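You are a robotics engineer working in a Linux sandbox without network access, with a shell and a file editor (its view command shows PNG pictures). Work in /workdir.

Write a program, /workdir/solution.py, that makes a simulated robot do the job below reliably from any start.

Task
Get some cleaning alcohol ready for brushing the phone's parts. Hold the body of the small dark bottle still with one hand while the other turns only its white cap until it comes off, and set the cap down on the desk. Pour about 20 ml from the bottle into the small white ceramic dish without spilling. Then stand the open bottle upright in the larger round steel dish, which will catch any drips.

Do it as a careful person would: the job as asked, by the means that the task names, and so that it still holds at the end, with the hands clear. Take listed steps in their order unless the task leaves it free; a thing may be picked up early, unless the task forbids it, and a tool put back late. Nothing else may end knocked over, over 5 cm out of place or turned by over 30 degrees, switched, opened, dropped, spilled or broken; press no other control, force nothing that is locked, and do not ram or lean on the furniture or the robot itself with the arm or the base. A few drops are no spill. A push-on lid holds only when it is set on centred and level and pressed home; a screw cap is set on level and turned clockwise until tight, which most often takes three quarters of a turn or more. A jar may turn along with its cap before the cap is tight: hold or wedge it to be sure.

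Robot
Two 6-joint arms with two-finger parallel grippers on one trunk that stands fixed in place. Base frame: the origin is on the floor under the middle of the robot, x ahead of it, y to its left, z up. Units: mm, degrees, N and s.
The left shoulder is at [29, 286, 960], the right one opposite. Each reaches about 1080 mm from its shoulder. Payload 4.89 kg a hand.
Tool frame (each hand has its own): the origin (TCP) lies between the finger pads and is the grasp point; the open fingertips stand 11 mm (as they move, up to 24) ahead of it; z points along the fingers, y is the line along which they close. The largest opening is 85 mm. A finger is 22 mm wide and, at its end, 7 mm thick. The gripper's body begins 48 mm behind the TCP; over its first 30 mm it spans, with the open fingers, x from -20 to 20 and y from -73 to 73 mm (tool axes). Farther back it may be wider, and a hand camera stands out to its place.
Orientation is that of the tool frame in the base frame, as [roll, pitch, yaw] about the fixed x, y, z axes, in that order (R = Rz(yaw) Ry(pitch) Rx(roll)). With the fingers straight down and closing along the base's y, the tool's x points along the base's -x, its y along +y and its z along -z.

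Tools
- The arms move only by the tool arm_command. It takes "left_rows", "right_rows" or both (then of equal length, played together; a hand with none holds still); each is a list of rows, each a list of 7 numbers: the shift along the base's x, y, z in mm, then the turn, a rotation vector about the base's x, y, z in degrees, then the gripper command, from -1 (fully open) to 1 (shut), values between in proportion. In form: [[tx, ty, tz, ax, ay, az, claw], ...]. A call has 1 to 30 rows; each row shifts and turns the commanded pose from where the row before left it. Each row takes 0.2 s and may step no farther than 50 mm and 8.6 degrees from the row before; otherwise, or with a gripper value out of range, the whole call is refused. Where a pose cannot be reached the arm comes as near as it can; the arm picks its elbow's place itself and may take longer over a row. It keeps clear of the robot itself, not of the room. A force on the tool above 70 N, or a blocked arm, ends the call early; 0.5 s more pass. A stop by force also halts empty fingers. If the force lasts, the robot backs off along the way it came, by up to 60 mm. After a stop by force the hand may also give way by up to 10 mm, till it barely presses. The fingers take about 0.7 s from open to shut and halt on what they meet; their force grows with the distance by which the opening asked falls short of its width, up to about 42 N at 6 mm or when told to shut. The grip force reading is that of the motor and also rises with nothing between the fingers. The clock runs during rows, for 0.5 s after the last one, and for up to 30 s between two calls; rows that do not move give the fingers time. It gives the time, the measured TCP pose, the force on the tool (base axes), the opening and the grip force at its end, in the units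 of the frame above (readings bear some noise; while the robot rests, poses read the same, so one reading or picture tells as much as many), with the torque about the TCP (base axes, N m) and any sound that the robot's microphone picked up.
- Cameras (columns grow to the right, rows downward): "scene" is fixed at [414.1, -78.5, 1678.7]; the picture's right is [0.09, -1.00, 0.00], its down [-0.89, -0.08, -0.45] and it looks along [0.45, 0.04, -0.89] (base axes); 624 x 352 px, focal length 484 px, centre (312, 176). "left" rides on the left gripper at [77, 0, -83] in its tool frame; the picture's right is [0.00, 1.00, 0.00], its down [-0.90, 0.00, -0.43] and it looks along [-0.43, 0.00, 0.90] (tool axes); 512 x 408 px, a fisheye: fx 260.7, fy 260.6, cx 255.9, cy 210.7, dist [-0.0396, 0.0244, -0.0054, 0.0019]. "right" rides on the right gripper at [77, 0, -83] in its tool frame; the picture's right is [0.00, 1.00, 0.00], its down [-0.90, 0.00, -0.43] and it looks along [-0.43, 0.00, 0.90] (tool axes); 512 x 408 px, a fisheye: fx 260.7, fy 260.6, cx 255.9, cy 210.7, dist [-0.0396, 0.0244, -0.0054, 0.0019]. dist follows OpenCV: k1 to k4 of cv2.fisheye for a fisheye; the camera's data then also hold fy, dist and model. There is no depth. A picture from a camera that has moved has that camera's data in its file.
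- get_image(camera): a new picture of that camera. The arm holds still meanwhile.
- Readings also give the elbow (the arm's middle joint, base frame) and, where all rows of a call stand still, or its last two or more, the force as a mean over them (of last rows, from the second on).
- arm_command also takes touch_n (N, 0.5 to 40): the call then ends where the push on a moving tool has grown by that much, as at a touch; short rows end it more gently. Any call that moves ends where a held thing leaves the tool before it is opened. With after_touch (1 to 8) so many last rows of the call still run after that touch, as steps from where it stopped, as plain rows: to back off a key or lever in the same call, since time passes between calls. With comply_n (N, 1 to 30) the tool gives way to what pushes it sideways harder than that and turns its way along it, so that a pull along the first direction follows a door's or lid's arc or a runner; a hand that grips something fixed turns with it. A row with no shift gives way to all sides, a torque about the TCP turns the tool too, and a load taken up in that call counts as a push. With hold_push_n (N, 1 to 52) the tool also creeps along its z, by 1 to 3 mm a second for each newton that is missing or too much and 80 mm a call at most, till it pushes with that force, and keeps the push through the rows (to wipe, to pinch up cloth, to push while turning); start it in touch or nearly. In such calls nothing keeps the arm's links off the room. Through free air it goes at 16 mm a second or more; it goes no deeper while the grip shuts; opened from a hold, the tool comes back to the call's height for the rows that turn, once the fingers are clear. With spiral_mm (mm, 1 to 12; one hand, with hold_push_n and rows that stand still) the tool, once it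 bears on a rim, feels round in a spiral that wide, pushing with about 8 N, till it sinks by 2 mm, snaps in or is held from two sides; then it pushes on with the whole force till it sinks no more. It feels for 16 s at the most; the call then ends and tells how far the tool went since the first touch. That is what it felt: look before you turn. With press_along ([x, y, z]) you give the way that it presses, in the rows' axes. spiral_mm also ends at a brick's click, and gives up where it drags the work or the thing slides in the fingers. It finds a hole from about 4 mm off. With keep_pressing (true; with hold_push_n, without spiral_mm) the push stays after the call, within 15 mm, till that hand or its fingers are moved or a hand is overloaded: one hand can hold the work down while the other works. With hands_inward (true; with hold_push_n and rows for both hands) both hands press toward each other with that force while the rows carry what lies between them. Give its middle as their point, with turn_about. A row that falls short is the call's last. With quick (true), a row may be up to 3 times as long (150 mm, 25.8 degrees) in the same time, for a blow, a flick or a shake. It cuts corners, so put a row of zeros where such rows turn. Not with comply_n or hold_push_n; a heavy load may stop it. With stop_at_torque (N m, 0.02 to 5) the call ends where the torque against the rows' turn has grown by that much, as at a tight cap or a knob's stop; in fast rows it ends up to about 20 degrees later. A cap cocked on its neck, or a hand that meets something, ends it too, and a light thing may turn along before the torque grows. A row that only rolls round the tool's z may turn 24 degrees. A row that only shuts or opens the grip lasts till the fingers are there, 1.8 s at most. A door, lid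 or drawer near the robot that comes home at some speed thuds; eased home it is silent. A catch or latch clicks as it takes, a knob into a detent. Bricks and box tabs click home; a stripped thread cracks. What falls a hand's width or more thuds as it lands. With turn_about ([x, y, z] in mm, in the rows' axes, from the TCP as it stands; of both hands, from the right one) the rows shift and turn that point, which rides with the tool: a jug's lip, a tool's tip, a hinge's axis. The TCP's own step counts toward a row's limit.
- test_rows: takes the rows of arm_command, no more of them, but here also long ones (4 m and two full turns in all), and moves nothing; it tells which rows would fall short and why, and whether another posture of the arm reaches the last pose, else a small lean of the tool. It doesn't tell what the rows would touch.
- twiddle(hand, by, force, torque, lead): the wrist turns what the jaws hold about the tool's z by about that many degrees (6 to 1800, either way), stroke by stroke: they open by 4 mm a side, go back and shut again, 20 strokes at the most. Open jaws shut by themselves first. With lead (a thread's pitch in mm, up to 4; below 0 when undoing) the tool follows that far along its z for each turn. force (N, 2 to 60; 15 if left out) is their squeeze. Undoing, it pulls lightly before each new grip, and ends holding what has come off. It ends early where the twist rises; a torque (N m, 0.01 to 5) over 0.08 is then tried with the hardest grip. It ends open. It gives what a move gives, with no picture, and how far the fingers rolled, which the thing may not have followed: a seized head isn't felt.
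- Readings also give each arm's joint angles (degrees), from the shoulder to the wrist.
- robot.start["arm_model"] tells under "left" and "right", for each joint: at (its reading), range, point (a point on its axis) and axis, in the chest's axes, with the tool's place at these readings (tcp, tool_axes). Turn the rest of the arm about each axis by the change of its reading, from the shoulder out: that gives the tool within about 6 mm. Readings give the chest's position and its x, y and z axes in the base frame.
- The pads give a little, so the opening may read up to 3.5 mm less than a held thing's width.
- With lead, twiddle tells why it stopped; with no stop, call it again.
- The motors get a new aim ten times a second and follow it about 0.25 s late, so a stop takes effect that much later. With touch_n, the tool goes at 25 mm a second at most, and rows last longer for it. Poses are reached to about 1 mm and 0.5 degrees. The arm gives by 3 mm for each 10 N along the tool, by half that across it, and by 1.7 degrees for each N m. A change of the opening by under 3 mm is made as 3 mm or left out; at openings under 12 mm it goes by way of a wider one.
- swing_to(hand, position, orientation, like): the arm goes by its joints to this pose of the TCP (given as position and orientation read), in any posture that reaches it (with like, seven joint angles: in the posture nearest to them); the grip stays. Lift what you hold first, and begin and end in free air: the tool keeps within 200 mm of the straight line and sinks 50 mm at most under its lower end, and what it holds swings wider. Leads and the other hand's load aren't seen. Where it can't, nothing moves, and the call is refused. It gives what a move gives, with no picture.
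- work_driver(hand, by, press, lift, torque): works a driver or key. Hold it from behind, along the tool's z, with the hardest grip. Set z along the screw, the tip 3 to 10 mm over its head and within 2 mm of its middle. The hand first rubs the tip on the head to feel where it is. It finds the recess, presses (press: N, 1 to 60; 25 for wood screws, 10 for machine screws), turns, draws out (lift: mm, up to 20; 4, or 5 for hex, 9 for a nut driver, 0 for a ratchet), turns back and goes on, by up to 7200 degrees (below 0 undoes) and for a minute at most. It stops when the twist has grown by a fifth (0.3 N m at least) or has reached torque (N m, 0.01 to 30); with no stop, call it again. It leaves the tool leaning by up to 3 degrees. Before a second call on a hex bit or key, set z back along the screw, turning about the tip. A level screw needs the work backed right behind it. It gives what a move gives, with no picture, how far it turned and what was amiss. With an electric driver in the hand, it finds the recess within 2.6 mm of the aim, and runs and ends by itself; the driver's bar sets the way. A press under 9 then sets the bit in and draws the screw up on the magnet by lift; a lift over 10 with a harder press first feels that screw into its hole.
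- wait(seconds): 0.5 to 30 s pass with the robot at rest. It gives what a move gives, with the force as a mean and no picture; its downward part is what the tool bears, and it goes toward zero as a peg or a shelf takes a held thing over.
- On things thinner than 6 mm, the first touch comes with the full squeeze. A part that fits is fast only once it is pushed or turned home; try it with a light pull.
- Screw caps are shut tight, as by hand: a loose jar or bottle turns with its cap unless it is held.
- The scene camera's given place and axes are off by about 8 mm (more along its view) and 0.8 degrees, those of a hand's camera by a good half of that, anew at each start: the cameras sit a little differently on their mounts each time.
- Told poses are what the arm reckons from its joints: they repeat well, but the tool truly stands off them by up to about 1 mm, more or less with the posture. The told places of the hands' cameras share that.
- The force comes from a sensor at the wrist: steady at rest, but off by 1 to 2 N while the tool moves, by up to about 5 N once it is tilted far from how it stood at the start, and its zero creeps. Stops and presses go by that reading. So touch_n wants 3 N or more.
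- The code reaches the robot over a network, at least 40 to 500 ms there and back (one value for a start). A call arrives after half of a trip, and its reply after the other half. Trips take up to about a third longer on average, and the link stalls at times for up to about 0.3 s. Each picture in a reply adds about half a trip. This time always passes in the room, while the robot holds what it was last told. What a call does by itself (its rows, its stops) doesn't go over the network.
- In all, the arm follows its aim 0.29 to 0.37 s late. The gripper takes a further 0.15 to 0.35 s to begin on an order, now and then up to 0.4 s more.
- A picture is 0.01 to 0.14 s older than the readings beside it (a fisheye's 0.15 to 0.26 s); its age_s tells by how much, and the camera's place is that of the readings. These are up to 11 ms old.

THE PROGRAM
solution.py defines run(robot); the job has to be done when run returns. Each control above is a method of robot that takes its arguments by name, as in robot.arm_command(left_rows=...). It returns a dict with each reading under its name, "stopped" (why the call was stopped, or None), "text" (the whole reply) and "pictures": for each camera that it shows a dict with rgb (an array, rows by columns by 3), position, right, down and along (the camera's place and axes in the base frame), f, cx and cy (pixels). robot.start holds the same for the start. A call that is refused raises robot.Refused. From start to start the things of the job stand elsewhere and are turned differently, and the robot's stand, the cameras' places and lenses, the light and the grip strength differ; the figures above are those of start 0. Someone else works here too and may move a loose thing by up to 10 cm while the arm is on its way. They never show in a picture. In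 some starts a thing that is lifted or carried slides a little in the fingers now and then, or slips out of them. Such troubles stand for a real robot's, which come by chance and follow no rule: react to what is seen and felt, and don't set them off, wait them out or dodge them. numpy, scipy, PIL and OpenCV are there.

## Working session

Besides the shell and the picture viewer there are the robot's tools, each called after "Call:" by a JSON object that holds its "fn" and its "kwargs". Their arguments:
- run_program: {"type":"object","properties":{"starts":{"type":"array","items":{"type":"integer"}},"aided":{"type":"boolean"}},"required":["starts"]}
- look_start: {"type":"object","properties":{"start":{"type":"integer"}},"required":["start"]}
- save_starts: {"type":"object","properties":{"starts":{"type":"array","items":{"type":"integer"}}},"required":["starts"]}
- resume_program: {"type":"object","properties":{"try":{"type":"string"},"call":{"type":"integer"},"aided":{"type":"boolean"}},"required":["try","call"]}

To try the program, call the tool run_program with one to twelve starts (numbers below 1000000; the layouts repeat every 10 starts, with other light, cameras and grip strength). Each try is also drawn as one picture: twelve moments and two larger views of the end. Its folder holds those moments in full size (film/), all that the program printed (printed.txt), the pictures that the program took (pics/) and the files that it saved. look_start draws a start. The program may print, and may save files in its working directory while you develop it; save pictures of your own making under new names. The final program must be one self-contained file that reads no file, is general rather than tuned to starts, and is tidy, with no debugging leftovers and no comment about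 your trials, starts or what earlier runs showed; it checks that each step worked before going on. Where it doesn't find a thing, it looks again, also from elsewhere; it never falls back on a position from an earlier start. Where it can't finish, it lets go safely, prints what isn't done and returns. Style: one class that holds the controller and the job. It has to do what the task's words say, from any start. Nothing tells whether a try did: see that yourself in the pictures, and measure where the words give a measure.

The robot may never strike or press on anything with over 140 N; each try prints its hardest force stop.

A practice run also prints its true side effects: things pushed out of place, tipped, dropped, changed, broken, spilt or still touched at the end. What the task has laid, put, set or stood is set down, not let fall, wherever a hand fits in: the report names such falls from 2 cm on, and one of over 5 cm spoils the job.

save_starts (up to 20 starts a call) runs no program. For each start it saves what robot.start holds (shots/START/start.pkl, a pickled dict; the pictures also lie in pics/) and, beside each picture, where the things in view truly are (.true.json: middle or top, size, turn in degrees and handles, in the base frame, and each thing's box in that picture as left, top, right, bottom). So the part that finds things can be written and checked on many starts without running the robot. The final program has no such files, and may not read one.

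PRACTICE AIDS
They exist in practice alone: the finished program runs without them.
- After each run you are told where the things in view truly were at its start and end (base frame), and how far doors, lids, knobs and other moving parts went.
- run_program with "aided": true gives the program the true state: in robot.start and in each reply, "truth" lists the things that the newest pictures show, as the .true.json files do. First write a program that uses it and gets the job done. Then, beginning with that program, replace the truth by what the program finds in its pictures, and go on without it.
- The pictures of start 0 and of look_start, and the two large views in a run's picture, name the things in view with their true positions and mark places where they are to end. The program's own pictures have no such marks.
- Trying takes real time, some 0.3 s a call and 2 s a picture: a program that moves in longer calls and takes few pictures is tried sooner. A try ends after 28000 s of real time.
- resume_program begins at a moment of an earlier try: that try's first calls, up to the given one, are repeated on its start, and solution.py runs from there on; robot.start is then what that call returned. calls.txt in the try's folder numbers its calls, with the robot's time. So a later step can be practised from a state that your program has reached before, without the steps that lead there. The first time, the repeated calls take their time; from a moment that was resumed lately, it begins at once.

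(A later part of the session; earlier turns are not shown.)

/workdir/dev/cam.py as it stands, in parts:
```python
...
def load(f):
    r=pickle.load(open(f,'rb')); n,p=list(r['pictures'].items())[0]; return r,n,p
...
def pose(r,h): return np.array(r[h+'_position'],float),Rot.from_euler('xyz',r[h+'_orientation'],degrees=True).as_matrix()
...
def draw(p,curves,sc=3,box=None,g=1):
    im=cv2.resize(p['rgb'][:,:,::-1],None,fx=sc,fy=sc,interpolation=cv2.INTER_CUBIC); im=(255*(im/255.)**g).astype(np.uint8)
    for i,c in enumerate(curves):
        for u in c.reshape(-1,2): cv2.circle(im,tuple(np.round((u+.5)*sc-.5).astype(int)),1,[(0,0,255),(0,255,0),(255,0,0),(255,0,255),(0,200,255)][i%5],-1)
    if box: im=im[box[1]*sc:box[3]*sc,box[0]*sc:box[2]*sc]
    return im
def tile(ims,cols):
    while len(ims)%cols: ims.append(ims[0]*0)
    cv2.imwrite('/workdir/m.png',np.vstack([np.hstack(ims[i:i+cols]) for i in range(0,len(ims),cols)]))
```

View /workdir/m.png

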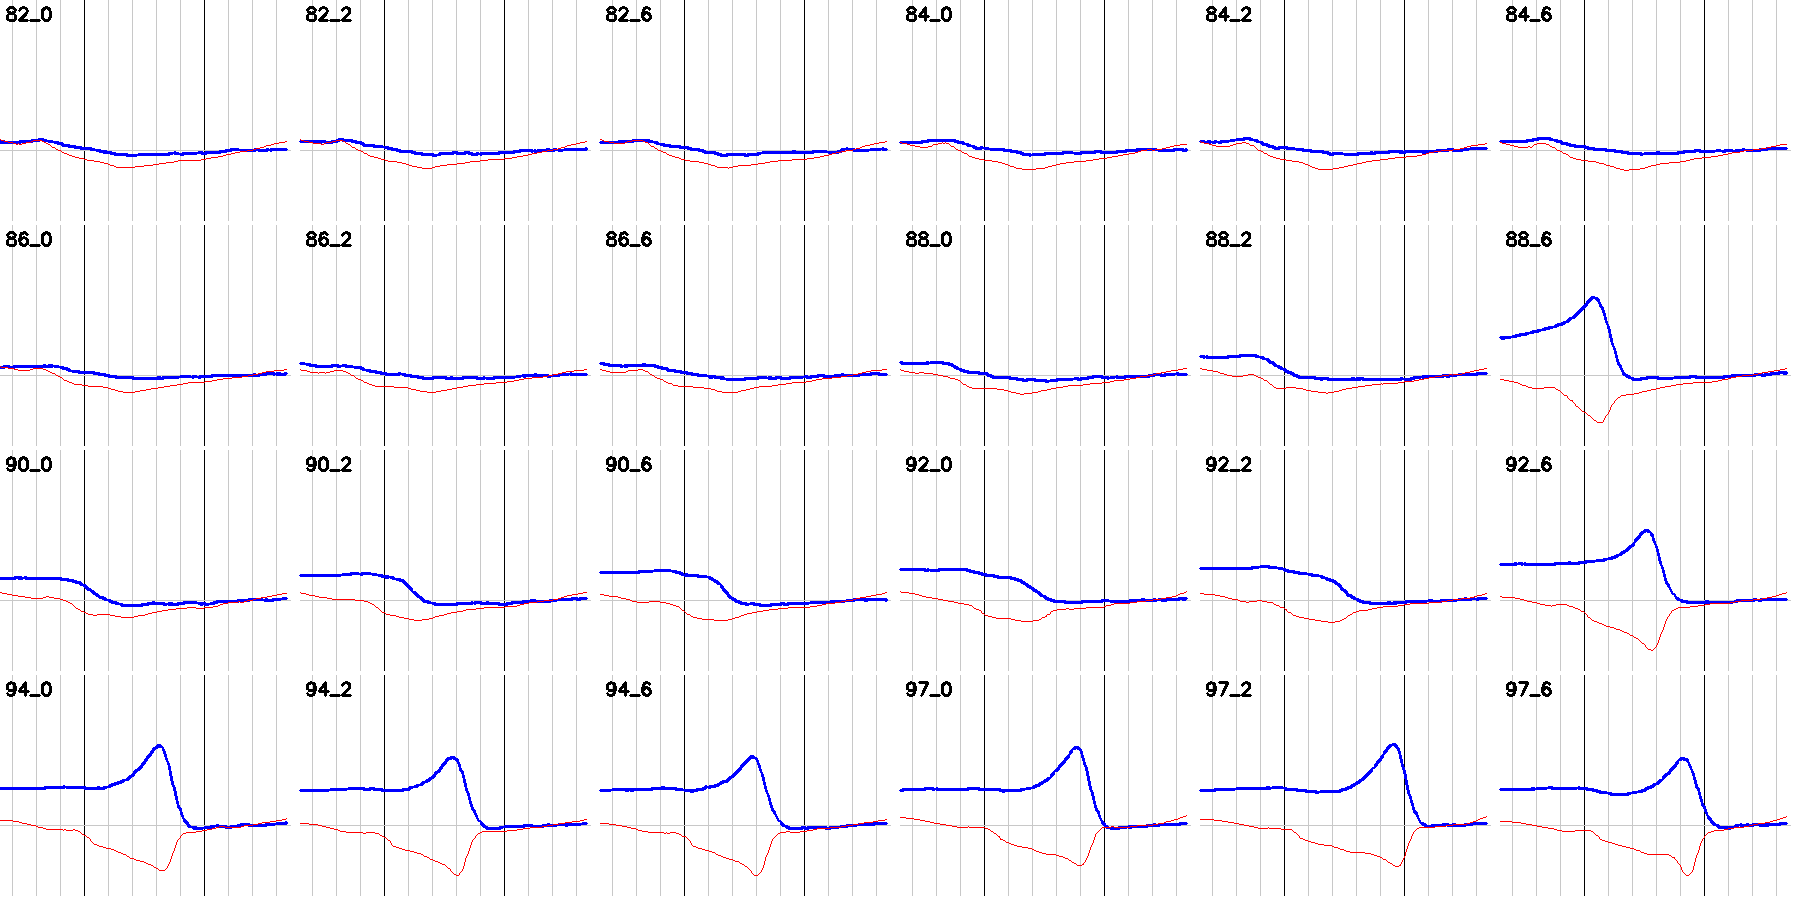

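```bash
cd /workdir
cd dev; cat > vis.py <<'E'
"""Open the alcohol bottle, pour 20 ml into the ceramic dish, stand the bottle in the steel dish.

Lengths are in mm, angles in degrees, and places in the robot's base frame.
"""
import itertools

import cv2
import numpy as np
from scipy.ndimage import map_coordinates
from scipy.spatial.transform import Rotation

UP = np.array([0.0, 0.0, 1.0])
DESK_Z = 750.0
DESK_X = (640.0, 1030.0)            # the part of the desk that is searched
DESK_Y = (-540.0, 540.0)

# The bottle, with heights from its foot.
BODY_R = 17.5
LABEL_Z = (5.5, 72.0)
COLLAR_R, COLLAR_Z = 11.3, 96.5
MOUTH_R, MOUTH_Z = 9.0, 113.0
CAP_R, CAP_Z = 12.0, (98.0, 116.0)

# Radius and height of each dish's rim, and the inside of the ceramic one.
RIMS = {'ceramic': (39.5, 28.2), 'steel': (74.0, 41.0)}
POOL_FLOOR_Z, POOL_FLOOR_R, POOL_FLARE = 7.0, 28.0, 0.32

OPEN_MM = 85.0


# ---------------------------------------------------------------- geometry

def unit(v):
    return v / np.maximum(np.linalg.norm(v, axis=-1, keepdims=True), 1e-9)


def turn(axis, degrees):
    return Rotation.from_rotvec(np.multiply(axis, degrees), degrees=True).as_matrix()


def spokes(degrees):
    """Level unit vectors in these directions."""
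    a = np.radians(degrees)
    return np.stack([np.cos(a), np.sin(a), np.zeros_like(a)], -1)


def bearing(v):
    return np.degrees(np.arctan2(v[..., 1], v[..., 0]))


def on_desk(xy):
    xy = np.asarray(xy, float)[..., :2]
    return np.concatenate([xy, np.full_like(xy[..., :1], DESK_Z)], -1)


def desk_grid(step):
    return on_desk(np.stack(np.meshgrid(np.arange(*DESK_X, step), np.arange(*DESK_Y, step), indexing='ij'), -1))


def tool_axes(heading, pitch):
    """The tool frame that points along a heading, pitched down, with the camera on top."""
    return turn(UP, heading) @ turn([0, 1, 0], pitch) @ np.array([[0, 0, 1], [0, -1, 0], [1, 0, 0]], float)


def climb(score, start, steps, rounds=4):
    """Maximise a score that takes rows of parameters, on a stencil that shrinks round by round."""
    stencil = np.array(list(itertools.product((0, -1, 1, -2, 2), repeat=len(start))), float)
    best, steps = np.asarray(start, float), np.asarray(steps, float)
    for _ in range(rounds):
        for _ in range(3):
            values = score(best + stencil * steps)
            pick = stencil[values.argmax()]
            best = best + pick * steps
            if np.abs(pick).max() < 2:
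                break
        steps = steps / 2
    return best, float(values.max())


# ---------------------------------------------------------------- pictures

def make_view(picture, tcp, axes):
    """A hand camera's picture with the layers that the fits use; 'eye' is the camera's place."""
    rgb = np.log(cv2.GaussianBlur(picture['rgb'].astype(np.float32), (0, 0), 0.7) + 10)
    tint = cv2.GaussianBlur((rgb[..., 1] + rgb[..., 2]) / 2 - rgb[..., 0], (0, 0), 0.6)
    return dict(picture, grey=rgb.mean(2), tint=tint, tcp=tcp, tool=axes, eye=np.array(picture['position'], float),
                axes=np.array([picture['right'], picture['down'], picture['along']], float))


def project(view, points):
    q = (points - view['eye']) @ view['axes'].T
    radial = np.maximum(np.hypot(q[..., 0], q[..., 1]), 1e-9)
    angle = np.arctan2(radial, q[..., 2])
    scale = angle * np.polyval([*view['dist'][::-1], 1.0], angle ** 2) / radial
    return q[..., :2] * scale[..., None] * [view['f'], view['fy']] + [view['cx'], view['cy']]


def sample(layer, uv):
    return map_coordinates(layer, [uv[..., 1], uv[..., 0]], order=1, cval=0.0)


def step_across(view, layer, points, towards, pixels):
    """How much a layer rises across each point, going in the picture as `towards` goes in the room."""
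    uv = project(view, points)
    gap = pixels * unit(project(view, points + 0.2 * towards) - uv)
    return sample(view[layer], uv + gap) - sample(view[layer], uv - gap), sample(view['clear'], uv)


def blank_out(view, mask, points):
    cv2.fillConvexPoly(mask, cv2.convexHull(np.round(project(view, points)).astype(np.int32)), 0)


def clear_mask(view, opening):
    """1 where the picture shows the room, 0 on the hand's own fingers and outside the lens."""
    rows, columns = np.indices(view['grey'].shape)
    mask = (np.hypot(columns - view['cx'], rows - view['cy']) < 265).astype(np.float32)
    mask[:3], mask[-3:], mask[:, :3], mask[:, -3:] = 0, 0, 0, 0
    half, tip = opening / 2, 11 + 13 * np.sqrt(max(0.0, 1 - opening / OPEN_MM))
    boxes = [((-20, 20), (-45, 45), (-80, -46))]
    for side in (1, -1):
        boxes += [((-11, 12), (side * (half - 0.5), side * (half + 14)), (tip - 40, tip + 1)),
                  ((-12, 20), (side * (half - 2), side * (half + 42)), (-75, tip - 42))]
    for box in boxes:
        blank_out(view, mask, view['tcp'] + np.array(list(itertools.product(*box))) @ view['tool'].T)
    return mask


def mount_error(views):
    """How far a hand's camera sits from its told place (tool axes), from the outline of the open pads."""
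    half, points, outward = OPEN_MM / 2, [], []
    for side in (1, -1):
        for line, normal in (([(11, side * (half + y), 11) for y in np.linspace(2, 6, 5)], (0, 0, 1)),
                             ([(x, side * half, 11) for x in np.linspace(-6, 8, 7)], (0, -side, 0)),
                             ([(-8.5, side * half, z) for z in np.linspace(-20, 7, 8)], (0, -side, 0)),
                             ([(11, side * (half + 8), z) for z in np.linspace(4, 9, 4)], (0, side, 0))):
            points += line
            outward += [normal] * len(line)
    points, outward = np.array(points), np.array(outward, float)
    last = views[-1]
    view = dict(last, eye=(last['position'] - last['tcp']) @ last['tool'], axes=last['axes'] @ last['tool'],
                grey=np.log(np.mean([np.exp(v['grey']) for v in views], 0)))

    def score(shifts, pixels=1.2):
        return np.clip(step_across(view, 'grey', points - shifts[:, None], outward, pixels)[0], -0.2, 0.8).mean(-1)

    shifts = np.array(list(itertools.product(np.arange(-12, 12.1, 1.2), repeat=3)))
    return climb(score, shifts[score(shifts, 2.5).argmax()], [0.6] * 3)


# ---------------------------------------------------------------- the bottle

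def bottle_likeness(view, feet):
    """How much each place looks like a dark upright cylinder with something light on top."""
    ahead = unit(on_desk(view['eye']) - feet)[..., None, :]
    across = np.cross(UP, ahead)
    heights = np.array([12.0, 24, 36, 48, 60])[:, None] * UP
    feet = feet[..., None, :]
    top = project(view, feet + CAP_Z[0] * UP)

    def grey(points):
        return sample(view['grey'], project(view, points))

    strips = [grey(feet + heights + across * s + ahead * a) for s, a in ((-10, 14), (0, BODY_R), (10, 14))]
    inside = np.max(strips, 0)
    sides = sum(np.clip(grey(feet + heights + across * s) - inside, -0.3, 0.5).mean(-1) for s in (-23, 23))
    body = inside.mean(-1)
    below = np.clip(grey(feet + ahead * (BODY_R + 4))[..., 0] - inside[..., 0], -0.3, 0.4)
    above = np.clip(sample(view['grey'], top)[..., 0] - body, -0.3, 0.4)
    even = np.clip(np.std(np.concatenate(strips, -1), -1), 0, 0.5)
    corners = [feet + across * s + UP * z for s in (-23, 23) for z in (0, 60)]
    seen = np.min([sample(view['clear'], project(view, p))[..., 0] for p in corners], 0) > 0.9
    return (sides + below + above) / 1.8 - even, seen


def bottle_match(view, feet, tops, capped, pixels=1.3):
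    """Edge agreement of bottles with these feet and unit axes."""
    feet, tops = feet[:, None], tops[:, None]
    to_eye = view['eye'] - feet
    level = to_eye - (to_eye * tops).sum(-1, keepdims=True) * tops
    front = unit(level)
    across = np.cross(tops, front)

    def arc(degrees):
        a = np.radians(degrees)[..., None]
        return front * np.cos(a) + across * np.sin(a)

    graze = np.degrees(np.arccos(np.minimum(BODY_R / np.linalg.norm(level, axis=-1), 1)))
    near, wide = arc(np.linspace(-50, 50, 9)), arc(np.linspace(-70, 70, 11))
    heights = np.linspace(9, 66, 8)[:, None] * tops
    parts = [(feet + BODY_R * near + LABEL_Z[0] * tops, -tops, 0.4),
             (feet + BODY_R * wide + LABEL_Z[1] * tops, tops, 0.4)]
    parts += [(feet + BODY_R * arc(s * graze) + heights, arc(s * graze), 0.4) for s in (1, -1)]
    if capped:
        parts.append((feet + CAP_R * wide + (CAP_Z[1] - 0.5) * tops, tops, 0.3))
    total = weight = 0
    for points, lighter, full in parts:
        rise, clear = step_across(view, 'grey', points, lighter, pixels)
        total = total + (np.tanh(rise / full) * clear).sum(-1)
        weight = weight + 0.3 * points.shape[1] + 0.7 * clear.sum(-1)
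    return total / weight


def fit_standing_bottle(view, guess, capped):
    def score(places, pixels=1.3):
        return bottle_match(view, on_desk(places), np.tile(UP, (len(places), 1)), capped, pixels)

    rough, _ = climb(lambda places: score(places, 2.5), guess[:2], [2, 2], 2)
    place, quality = climb(score, rough, [1, 1])
    return on_desk(place), quality


# ---------------------------------------------------------------- the dishes

def rim_likeness(view, dish, step):
    """For each place of the desk grid, how well the picture's edges there run round this dish's rim."""
    radius, height = RIMS[dish]
    uv = project(view, desk_grid(step) + height * UP)
    clear = cv2.erode(sample(view['clear'], uv), np.ones((3, 3)))
    grey = cv2.GaussianBlur(sample(view['grey'], uv), (0, 0), 0.6)
    slope = (cv2.Sobel(grey, cv2.CV_32F, 0, 1) + 1j * cv2.Sobel(grey, cv2.CV_32F, 1, 0)) / 8
    doubled = slope ** 2 / (np.abs(slope) ** 2 + 0.015 ** 2) * clear
    span = np.arange(-int(radius / step) - 3, int(radius / step) + 4) * step
    offset = span[:, None] + 1j * span[None, :]
    ring = np.exp(-((np.abs(offset) - radius) / 2.0) ** 2)
    ring /= ring.sum()
    radial = np.exp(2j * np.angle(offset)) * ring

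    def spread(layer, kernel):
        return cv2.filter2D(np.float32(layer), -1, np.float32(kernel), borderType=cv2.BORDER_CONSTANT)

    share = spread(clear, ring)
    agreement = spread(doubled.real, radial.real) + spread(doubled.imag, radial.imag)
    return agreement / np.maximum(share, 0.8), share > 0.6


def fit_rim(view, dish, guess, free_height=False):
    """The middle of a dish's foot, from its rim."""
    radius, height = RIMS[dish]
    outward = spokes(np.arange(0, 360, 5.0))

    def score(places, pixels=1.0):
        feet = places if free_height else on_desk(places)
        points = feet[:, None] + radius * outward + height * UP
        rise, clear = step_across(view, 'grey', points, outward, pixels)
        strength = np.tanh(np.abs(rise) / 0.25)
        if dish == 'ceramic':       # it is as bright as the cloth, but less yellow
            strength = strength / 2 + np.tanh(-step_across(view, 'tint', points, outward, 1.5)[0] / 0.05)
        return (strength * clear).sum(-1) / np.maximum(clear.sum(-1), 0.6 * len(outward))

    start = guess[:3 if free_height else 2]
    place, quality = climb(score, start, [1.0] * len(start))
    return (place if free_height else on_desk(place)), quality


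def find(thing, views, near=None, within=140.0):
    """The likeliest place of a thing in these views, and how likely it is (about 0 to 1)."""
    step = 3.0 if thing == 'bottle' else 1.5
    grid = desk_grid(step)
    allowed = np.ones(grid.shape[:2], bool) if near is None else np.linalg.norm(grid - near, axis=-1) < within
    total, count = np.zeros(allowed.sum()), np.zeros(allowed.sum())
    for view in views:
        if thing == 'bottle':
            likeness, seen = bottle_likeness(view, grid[allowed])
        else:
            likeness, seen = (layer[allowed] for layer in rim_likeness(view, thing, step))
        total += likeness * seen
        count += seen
    if not count.any():
        return None, 0.0
    score = total / np.maximum(count, min(len(views), 1.3))
    return grid[allowed][score.argmax()], float(score.max())
E
cat > t1.py <<'E'
from vis import *
import glob,pickle,time,sys
from cam import load,pose,draw,tile
np.set_printoptions(precision=1,suppress=True,linewidth=170)
N={'bottle':'alcohol bottle','ceramic':'small wash dish','steel':'steel parts dish'}
def mk(f):
    r,n,p=load(f); v=make_view(p,*pose(r,n)); v['clear']=clear_mask(v,r[n+'_opening']); v['r']=r; v['n']=n; return v
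def fix(v,d):
    v['eye']=v['position']+v['tool']@d; v['clear']=clear_mask(v,v['r'][v['n']+'_opening'])
if __name__=='__main__':
  ims=[]
  for s in range(20,30):
    V=[mk(f) for f in sorted(glob.glob(f'../runs/006_start{s}/p0[2-5]_right*'))]
    T={k:on_desk(V[1]['r']['alltruth'][n]['centre']) for k,n in N.items()}
    ds=[mount_error(V[:k]) for k in range(2,len(V)+1)]+[mount_error(V[-1:])]
    print(s,[(str(d),round(q,2)) for d,q in ds])
    for v in V: fix(v,ds[-2][0])
    for k in N:
        t=time.time(); p,q=find(k,V[:2]); o=f'   {k:8s}{(p-T[k])[:2]} {q:.2f} {time.time()-t:.1f}s|'
        for v in V:
            p1,q1=find(k,[v],T[k])
            if p1 is None: o+=' - |'; continue
            p2,q2=fit_standing_bottle(v,p1,True) if k=='bottle' else fit_rim(v,k,p1)
            o+=f' {q1:.2f} {(p2-T[k])[:2]} {q2:.2f}|'
        print(o)
    if s<24: v=dict(V[-1]); v['rgb']=(v['rgb']*(.5+.5*v['clear'][...,None])).astype(np.uint8); ims.append(draw(v,[],1))
  tile(ims,4)
E
python3 t1.py
```

```text
20 [('[ 5.4 -7.  -0.2]', 0.33), ('[ 1.2 -4.4  4.8]', 0.41), ('[ 1.3 -4.1  5.1]', 0.49), ('[ 1.3 -4.1  4.6]', 0.6)]
   bottle  [6. 2.] 0.85 0.4s| 0.94 [1.8 0.1] 0.80| 0.81 [4.8 1.5] 0.70| 0.83 [3.9 1.9] 0.68| 0.79 [2.2 1.4] 0.53|
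   ceramic [3.5 0. ] 0.65 0.1s| 0.67 [2.6 0. ] 0.67| 0.70 [4.9 0.6] 0.62| 0.33 [135.5  34.4] 0.39| 0.29 [117.2  42.1] 0.27|
   steel   [1.  0.5] 0.61 0.1s| 0.67 [ 0.  -1.9] 0.75| 0.64 [-6.5 -3.4] 0.54| 0.62 [0.  3.9] 0.69| 0.52 [1.9 3.2] 0.68|
21 [('[0.7 1.9 8. ]', 0.34), ('[-2.6  3.6 12.1]', 0.47), ('[-2.5  3.7 12.6]', 0.52), ('[-2.8  3.9 12.5]', 0.61)]
   bottle  [8. 4.] 0.88 0.4s| 0.91 [2.  0.6] 0.79| 0.90 [5.  3.5] 0.80| 0.84 [3.1 1.8] 0.72| 0.78 [2.  1.1] 0.56|
   ceramic [ 2.  -0.5] 0.54 0.1s| 0.64 [0.5 0.9] 0.43| 0.66 [6.4 3.5] 0.49| 0.66 [ 3.9 -0.2] 0.44| 0.23 [146.6  13.4] 0.16|
   steel   [-0.5  7.5] 0.53 0.1s| 0.32 [-29.6 -56. ] 0.54| 0.69 [-1.6  7.4] 0.78| 0.35 [-0.5  1.5] 0.65| 0.20 [106.9 -86.9] 0.30|
22 [('[ 6.9  0.9 -8.8]', 0.31), ('[ 7.   0.5 -8.7]', 0.35), ('[ 2.5  2.6 -2.9]', 0.42), ('[ 2.5  2.8 -3.1]', 0.58)]
   bottle  [4. 3.] 0.72 0.4s| 0.85 [3.2 1.5] 0.77| 0.75 [41.8  3.1] 0.26| 0.79 [2.8 1.5] 0.74| 0.75 [1.5 1.1] 0.58|
   ceramic [0. 3.] 0.60 0.1s| 0.70 [-24.6   3.2] 0.29| 0.68 [-21.2  23.4] 0.18| 0.72 [0.6 2. ] 0.72| 0.66 [-0.1  2. ] 0.69|
   steel   [5.5 5.5] 0.60 0.1s| 0.57 [4.8 5.6] 0.79| 0.64 [2.6 6. ] 0.69| 0.48 [ 6.8 10.8] 0.64| 0.33 [5. 8.] 0.52|
23 [('[ 8.9 -1.7 -7.2]', 0.25), ('[ 4.1  0.7 -1.5]', 0.34), ('[ 4.3  0.7 -1.3]', 0.44), ('[ 4.4  0.7 -1.7]', 0.6)]
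   bottle  [3. 3.] 0.85 0.4s| 0.88 [6.1 4.5] 0.76| 0.86 [4.1 3.8] 0.76| 0.80 [5.2 2.4] 0.75| 0.72 [3.4 1.2] 0.57|
   ceramic [4.  5.5] 0.61 0.1s| 0.71 [-21.4  15.1] 0.19| 0.65 [-18.4  32.4] 0.23| 0.73 [4.6 2.2] 0.63| 0.70 [3.6 1.2] 0.55|
   steel   [6. 5.] 0.62 0.1s| 0.55 [7.1 7.5] 0.65| 0.73 [3.2 5.2] 0.72| 0.43 [4.4 3.5] 0.55| 0.44 [-35.  -40.8] 0.34|
24 [('[ 7.2 -1.3 -5.8]', 0.3), ('[ 3.4  1.  -0.8]', 0.4), ('[ 2.9  1.2 -0.8]', 0.48), ('[ 3.2  1.3 -1.2]', 0.59)]
   bottle  [5. 1.] 0.82 0.3s| 0.93 [2.5 0.1] 0.72| 0.75 [2. 0.] 0.61| 0.84 [ 1.2 -0.8] 0.69| 0.82 [3.  0.9] 0.58|
   ceramic [-0.5  0. ] 0.56 0.1s| 0.69 [-27.5   8.9] 0.13| 0.63 [-20.5  25.9] 0.14| 0.31 [ 2.4 20.6] 0.14| 0.23 [54.  84.8] 0.23|
   steel   [2.5 1. ] 0.72 0.1s| 0.69 [2.  1.1] 0.75| 0.76 [1.1 0.8] 0.72| 0.62 [1.6 1. ] 0.69| 0.53 [3.6 3.5] 0.66|
25 [('[-2.1  2.4 -8.4]', 0.38), ('[-1.7  2.5 -8.3]', 0.5), ('[-1.9  2.8 -8.3]', 0.56), ('[-1.8  2.8 -8.4]', 0.64)]
   bottle  [12.  8.] 0.82 0.3s| 0.86 [8.1 6.5] 0.72| 0.82 [8.5 4.6] 0.75| 0.86 [7.8 2.9] 0.67| 0.86 [3.9 1.8] 0.55|
   ceramic [6. 1.] 0.53 0.1s| 0.69 [6.8 0.5] 0.59| 0.31 [6.4 7.8] 0.32| 0.34 [118.5   9. ] 0.49| - |
   steel   [8.  4.5] 0.52 0.1s| 0.48 [8.  7.5] 0.75| 0.56 [8.4 5.8] 0.60| 0.50 [6.6 5.2] 0.60| 0.36 [-0.2  6.1] 0.57|
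26 [('[ 1.  -0.8  6.7]', 0.35), ('[ 1.  -0.5  6.7]', 0.5), ('[ 0.9 -0.4  6.8]', 0.53), ('[ 1.  -0.4  6.5]', 0.53)]
   bottle  [3. 2.] 0.77 0.3s| 0.84 [4.9 6.2] 0.74| 0.80 [0.9 2.6] 0.62| 0.79 [2.4 3. ] 0.63| 0.74 [1.6 0.8] 0.48|
   ceramic [-3.  6.] 0.59 0.1s| 0.68 [-26.1  -1.2] 0.09| 0.66 [-20.   31.4] 0.20| 0.40 [51.1 65.5] 0.27| 0.38 [65.5 77.9] 0.48|
   steel   [2.5 1. ] 0.48 0.1s| 0.43 [-14.8 -30.2] 0.49| 0.62 [3.5 2.2] 0.67| 0.50 [ 4.  10.5] 0.64| 0.23 [131.   -8.9] 0.40|
27 [('[ 10.3  -4.  -10.1]', 0.29), ('[ 10.1  -3.9 -10.5]', 0.36)]
   bottle  [2. 7.] 0.90 0.3s| 0.89 [1.1 4.8] 0.81| 0.93 [4.5 7.1] 0.79|
   ceramic [ 4. -1.] 0.62 0.1s| 0.73 [-23.9   5.8] 0.26| 0.66 [ 4.5 -2.1] 0.49|
   steel   [2.  9.5] 0.46 0.1s| 0.36 [-23.6 -50.6] 0.65| 0.59 [1.9 9.6] 0.70|
28 [('[ 5.5  3.7 -1.1]', 0.3), ('[ 5.5  3.8 -1.2]', 0.35), ('[ 5.2  3.7 -0.9]', 0.37), ('[1.4 5.6 3.7]', 0.51)]
   bottle  [ 2. 12.] 0.87 0.3s| 0.90 [4.8 9.8] 0.80| 0.85 [2.4 7.1] 0.73| 0.80 [3.  3.9] 0.66| 0.75 [1.1 1.9] 0.59|
   ceramic [0.  3.5] 0.67 0.1s| 0.71 [-21.9   1.2] 0.23| 0.72 [-0.6  3.5] 0.72| 0.62 [ 2.4 -2. ] 0.50| 0.41 [110.6  92.2] 0.60|
   steel   [5.5 9.5] 0.48 0.1s| 0.40 [135.5  13.5] 0.45| 0.62 [ 2.2 11.5] 0.66| 0.47 [ 2.4 10.5] 0.59| 0.40 [4.5 9.1] 0.51|
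29 [('[-1.6 -0.1 -1.5]', 0.31), ('[-5.1  1.9  3.9]', 0.4), ('[-5.3  1.9  4. ]', 0.47), ('[-5.1  1.9  3.7]', 0.61)]
   bottle  [7. 6.] 0.87 0.3s| 0.92 [4.9 3.4] 0.81| 0.85 [6.  3.5] 0.72| 0.88 [5.5 2.6] 0.70| 0.84 [3.2 1.4] 0.50|
   ceramic [3. 2.] 0.66 0.1s| 0.65 [4.1 1.2] 0.83| 0.70 [5.4 2.1] 0.81| 0.29 [139.9 -50.8] 0.46| 0.00 [-138.   -23.5] 0.00|
   steel   [4.5 7.5] 0.49 0.1s| 0.39 [1.2 5.1] 0.67| 0.63 [4.5 7.5] 0.67| 0.51 [5.9 6.5] 0.60| 0.39 [3.6 5.2] 0.54|
```

```bash
cd /workdir; ls; ls dev; cat dev/vis.py
```

```text
dev
m.png
pics
runs
shots
solution.py
start0
base.py
cal.py
cal2.py
cam.py
crop.py
e1.py
e2.py
e3.py
e4.py
e5.py
g1.py
g2.py
g3.py
g4.py
kin.py
mont.py
t1.py
vis.py
"""Open the alcohol bottle, pour 20 ml into the ceramic dish, stand the bottle in the steel dish.

Lengths are in mm, angles in degrees, and places in the robot's base frame.
"""
import itertools

import cv2
import numpy as np
from scipy.ndimage import map_coordinates
from scipy.spatial.transform import Rotation

UP = np.array([0.0, 0.0, 1.0])
DESK_Z = 750.0
DESK_X = (640.0, 1030.0)            # the part of the desk that is searched
DESK_Y = (-540.0, 540.0)

# The bottle, with heights from its foot.
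BODY_R = 17.5
LABEL_Z = (5.5, 72.0)
COLLAR_R, COLLAR_Z = 11.3, 96.5
MOUTH_R, MOUTH_Z = 9.0, 113.0
CAP_R, CAP_Z = 12.0, (98.0, 116.0)

# Radius and height of each dish's rim, and the inside of the ceramic one.
RIMS = {'ceramic': (39.5, 28.2), 'steel': (74.0, 41.0)}
POOL_FLOOR_Z, POOL_FLOOR_R, POOL_FLARE = 7.0, 28.0, 0.32

OPEN_MM = 85.0


# ---------------------------------------------------------------- geometry

def unit(v):
    return v / np.maximum(np.linalg.norm(v, axis=-1, keepdims=True), 1e-9)


def turn(axis, degrees):
    return Rotation.from_rotvec(np.multiply(axis, degrees), degrees=True).as_matrix()


def spokes(degrees):
    """Level unit vectors in these directions."""
    a = np.radians(degrees)
    return np.stack([np.cos(a), np.sin(a), np.zeros_like(a)], -1)


def bearing(v):
    return np.degrees(np.arctan2(v[..., 1], v[..., 0]))


def on_desk(xy):
    xy = np.asarray(xy, float)[..., :2]
    return np.concatenate([xy, np.full_like(xy[..., :1], DESK_Z)], -1)


def desk_grid(step):
    return on_desk(np.stack(np.meshgrid(np.arange(*DESK_X, step), np.arange(*DESK_Y, step), indexing='ij'), -1))


def tool_axes(heading, pitch):
    """The tool frame that points along a heading, pitched down, with the camera on top."""
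    return turn(UP, heading) @ turn([0, 1, 0], pitch) @ np.array([[0, 0, 1], [0, -1, 0], [1, 0, 0]], float)


def climb(score, start, steps, rounds=4):
    """Maximise a score that takes rows of parameters, on a stencil that shrinks round by round."""
    stencil = np.array(list(itertools.product((0, -1, 1, -2, 2), repeat=len(start))), float)
    best, steps = np.asarray(start, float), np.asarray(steps, float)
    for _ in range(rounds):
        for _ in range(3):
            values = score(best + stencil * steps)
            pick = stencil[values.argmax()]
            best = best + pick * steps
            if np.abs(pick).max() < 2:
                break
        steps = steps / 2
    return best, float(values.max())


# ---------------------------------------------------------------- pictures

def make_view(picture, tcp, axes):
    """A hand camera's picture with the layers that the fits use; 'eye' is the camera's place."""
    rgb = np.log(cv2.GaussianBlur(picture['rgb'].astype(np.float32), (0, 0), 0.7) + 10)
    tint = cv2.GaussianBlur((rgb[..., 1] + rgb[..., 2]) / 2 - rgb[..., 0], (0, 0), 0.6)
    return dict(picture, grey=rgb.mean(2), tint=tint, tcp=tcp, tool=axes, eye=np.array(picture['position'], float),
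                axes=np.array([picture['right'], picture['down'], picture['along']], float))


def project(view, points):
    q = (points - view['eye']) @ view['axes'].T
    radial = np.maximum(np.hypot(q[..., 0], q[..., 1]), 1e-9)
    angle = np.arctan2(radial, q[..., 2])
    scale = angle * np.polyval([*view['dist'][::-1], 1.0], angle ** 2) / radial
    return q[..., :2] * scale[..., None] * [view['f'], view['fy']] + [view['cx'], view['cy']]


def sample(layer, uv):
    return map_coordinates(layer, [uv[..., 1], uv[..., 0]], order=1, cval=0.0)


def step_across(view, layer, points, towards, pixels):
    """How much a layer rises across each point, going in the picture as `towards` goes in the room."""
    uv = project(view, points)
    gap = pixels * unit(project(view, points + 0.2 * towards) - uv)
    return sample(view[layer], uv + gap) - sample(view[layer], uv - gap), sample(view['clear'], uv)


def blank_out(view, mask, points):
    cv2.fillConvexPoly(mask, cv2.convexHull(np.round(project(view, points)).astype(np.int32)), 0)


def clear_mask(view, opening):
    """1 where the picture shows the room, 0 on the hand's own fingers and outside the lens."""
    rows, columns = np.indices(view['grey'].shape)
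    mask = (np.hypot(columns - view['cx'], rows - view['cy']) < 265).astype(np.float32)
    mask[:3], mask[-3:], mask[:, :3], mask[:, -3:] = 0, 0, 0, 0
    half, tip = opening / 2, 11 + 13 * np.sqrt(max(0.0, 1 - opening / OPEN_MM))
    boxes = [((-20, 20), (-45, 45), (-80, -46))]
    for side in (1, -1):
        boxes += [((-11, 12), (side * (half - 0.5), side * (half + 14)), (tip - 40, tip + 1)),
                  ((-12, 20), (side * (half - 2), side * (half + 42)), (-75, tip - 42))]
    for box in boxes:
        blank_out(view, mask, view['tcp'] + np.array(list(itertools.product(*box))) @ view['tool'].T)
    return mask


def mount_error(views):
    """How far a hand's camera sits from its told place (tool axes), from the outline of the open pads."""
    half, points, outward = OPEN_MM / 2, [], []
    for side in (1, -1):
        for line, normal in (([(11, side * (half + y), 11) for y in np.linspace(2, 6, 5)], (0, 0, 1)),
                             ([(x, side * half, 11) for x in np.linspace(-6, 8, 7)], (0, -side, 0)),
                             ([(-8.5, side * half, z) for z in np.linspace(-20, 7, 8)], (0, -side, 0)),
                             ([(11, side * (half + 8), z) for z in np.linspace(4, 9, 4)], (0, side, 0))):
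            points += line
            outward += [normal] * len(line)
    points, outward = np.array(points), np.array(outward, float)
    last = views[-1]
    view = dict(last, eye=(last['position'] - last['tcp']) @ last['tool'], axes=last['axes'] @ last['tool'],
                grey=np.log(np.mean([np.exp(v['grey']) for v in views], 0)))

    def score(shifts, pixels=1.2):
        return np.clip(step_across(view, 'grey', points - shifts[:, None], outward, pixels)[0], -0.2, 0.8).mean(-1)

    shifts = np.array(list(itertools.product(np.arange(-12, 12.1, 1.2), repeat=3)))
    return climb(score, shifts[score(shifts, 2.5).argmax()], [0.6] * 3)


# ---------------------------------------------------------------- the bottle

def bottle_likeness(view, feet):
    """How much each place looks like a dark upright cylinder with something light on top."""
    ahead = unit(on_desk(view['eye']) - feet)[..., None, :]
    across = np.cross(UP, ahead)
    heights = np.array([12.0, 24, 36, 48, 60])[:, None] * UP
    feet = feet[..., None, :]
    top = project(view, feet + CAP_Z[0] * UP)

    def grey(points):
        return sample(view['grey'], project(view, points))

    strips = [grey(feet + heights + across * s + ahead * a) for s, a in ((-10, 14), (0, BODY_R), (10, 14))]
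    inside = np.max(strips, 0)
    sides = sum(np.clip(grey(feet + heights + across * s) - inside, -0.3, 0.5).mean(-1) for s in (-23, 23))
    body = inside.mean(-1)
    below = np.clip(grey(feet + ahead * (BODY_R + 4))[..., 0] - inside[..., 0], -0.3, 0.4)
    above = np.clip(sample(view['grey'], top)[..., 0] - body, -0.3, 0.4)
    even = np.clip(np.std(np.concatenate(strips, -1), -1), 0, 0.5)
    corners = [feet + across * s + UP * z for s in (-23, 23) for z in (0, 60)]
    seen = np.min([sample(view['clear'], project(view, p))[..., 0] for p in corners], 0) > 0.9
    return (sides + below + above) / 1.8 - even, seen


def bottle_match(view, feet, tops, capped, pixels=1.3):
    """Edge agreement of bottles with these feet and unit axes."""
    feet, tops = feet[:, None], tops[:, None]
    to_eye = view['eye'] - feet
    level = to_eye - (to_eye * tops).sum(-1, keepdims=True) * tops
    front = unit(level)
    across = np.cross(tops, front)

    def arc(degrees):
        a = np.radians(degrees)[..., None]
        return front * np.cos(a) + across * np.sin(a)

    graze = np.degrees(np.arccos(np.minimum(BODY_R / np.linalg.norm(level, axis=-1), 1)))
    near, wide = arc(np.linspace(-50, 50, 9)), arc(np.linspace(-70, 70, 11))
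    heights = np.linspace(9, 66, 8)[:, None] * tops
    parts = [(feet + BODY_R * near + LABEL_Z[0] * tops, -tops, 0.4),
             (feet + BODY_R * wide + LABEL_Z[1] * tops, tops, 0.4)]
    parts += [(feet + BODY_R * arc(s * graze) + heights, arc(s * graze), 0.4) for s in (1, -1)]
    if capped:
        parts.append((feet + CAP_R * wide + (CAP_Z[1] - 0.5) * tops, tops, 0.3))
    total = weight = 0
    for points, lighter, full in parts:
        rise, clear = step_across(view, 'grey', points, lighter, pixels)
        total = total + (np.tanh(rise / full) * clear).sum(-1)
        weight = weight + 0.3 * points.shape[1] + 0.7 * clear.sum(-1)
    return total / weight


def fit_standing_bottle(view, guess, capped):
    def score(places, pixels=1.3):
        return bottle_match(view, on_desk(places), np.tile(UP, (len(places), 1)), capped, pixels)

    rough, _ = climb(lambda places: score(places, 2.5), guess[:2], [2, 2], 2)
    place, quality = climb(score, rough, [1, 1])
    return on_desk(place), quality


# ---------------------------------------------------------------- the dishes

def rim_likeness(view, dish, step):
    """For each place of the desk grid, how well the picture's edges there run round this dish's rim."""
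    radius, height = RIMS[dish]
    uv = project(view, desk_grid(step) + height * UP)
    clear = cv2.erode(sample(view['clear'], uv), np.ones((3, 3)))
    grey = cv2.GaussianBlur(sample(view['grey'], uv), (0, 0), 0.6)
    slope = (cv2.Sobel(grey, cv2.CV_32F, 0, 1) + 1j * cv2.Sobel(grey, cv2.CV_32F, 1, 0)) / 8
    doubled = slope ** 2 / (np.abs(slope) ** 2 + 0.015 ** 2) * clear
    span = np.arange(-int(radius / step) - 3, int(radius / step) + 4) * step
    offset = span[:, None] + 1j * span[None, :]
    ring = np.exp(-((np.abs(offset) - radius) / 2.0) ** 2)
    ring /= ring.sum()
    radial = np.exp(2j * np.angle(offset)) * ring

    def spread(layer, kernel):
        return cv2.filter2D(np.float32(layer), -1, np.float32(kernel), borderType=cv2.BORDER_CONSTANT)

    share = spread(clear, ring)
    agreement = spread(doubled.real, radial.real) + spread(doubled.imag, radial.imag)
    return agreement / np.maximum(share, 0.8), share > 0.6


def fit_rim(view, dish, guess, free_height=False):
    """The middle of a dish's foot, from its rim."""
    radius, height = RIMS[dish]
    outward = spokes(np.arange(0, 360, 5.0))

    def score(places, pixels=1.0):
        feet = places if free_height else on_desk(places)
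        points = feet[:, None] + radius * outward + height * UP
        rise, clear = step_across(view, 'grey', points, outward, pixels)
        strength = np.tanh(np.abs(rise) / 0.25)
        if dish == 'ceramic':       # it is as bright as the cloth, but less yellow
            strength = strength / 2 + np.tanh(-step_across(view, 'tint', points, outward, 1.5)[0] / 0.05)
        return (strength * clear).sum(-1) / np.maximum(clear.sum(-1), 0.6 * len(outward))

    start = guess[:3 if free_height else 2]
    place, quality = climb(score, start, [1.0] * len(start))
    return (place if free_height else on_desk(place)), quality


def find(thing, views, near=None, within=140.0):
    """The likeliest place of a thing in these views, and how likely it is (about 0 to 1)."""
    step = 3.0 if thing == 'bottle' else 1.5
    grid = desk_grid(step)
    allowed = np.ones(grid.shape[:2], bool) if near is None else np.linalg.norm(grid - near, axis=-1) < within
    total, count = np.zeros(allowed.sum()), np.zeros(allowed.sum())
    for view in views:
        if thing == 'bottle':
            likeness, seen = bottle_likeness(view, grid[allowed])
        else:
            likeness, seen = (layer[allowed] for layer in rim_likeness(view, thing, step))
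        total += likeness * seen
        count += seen
    if not count.any():
        return None, 0.0
    score = total / np.maximum(count, min(len(views), 1.3))
    return grid[allowed][score.argmax()], float(score.max())
```

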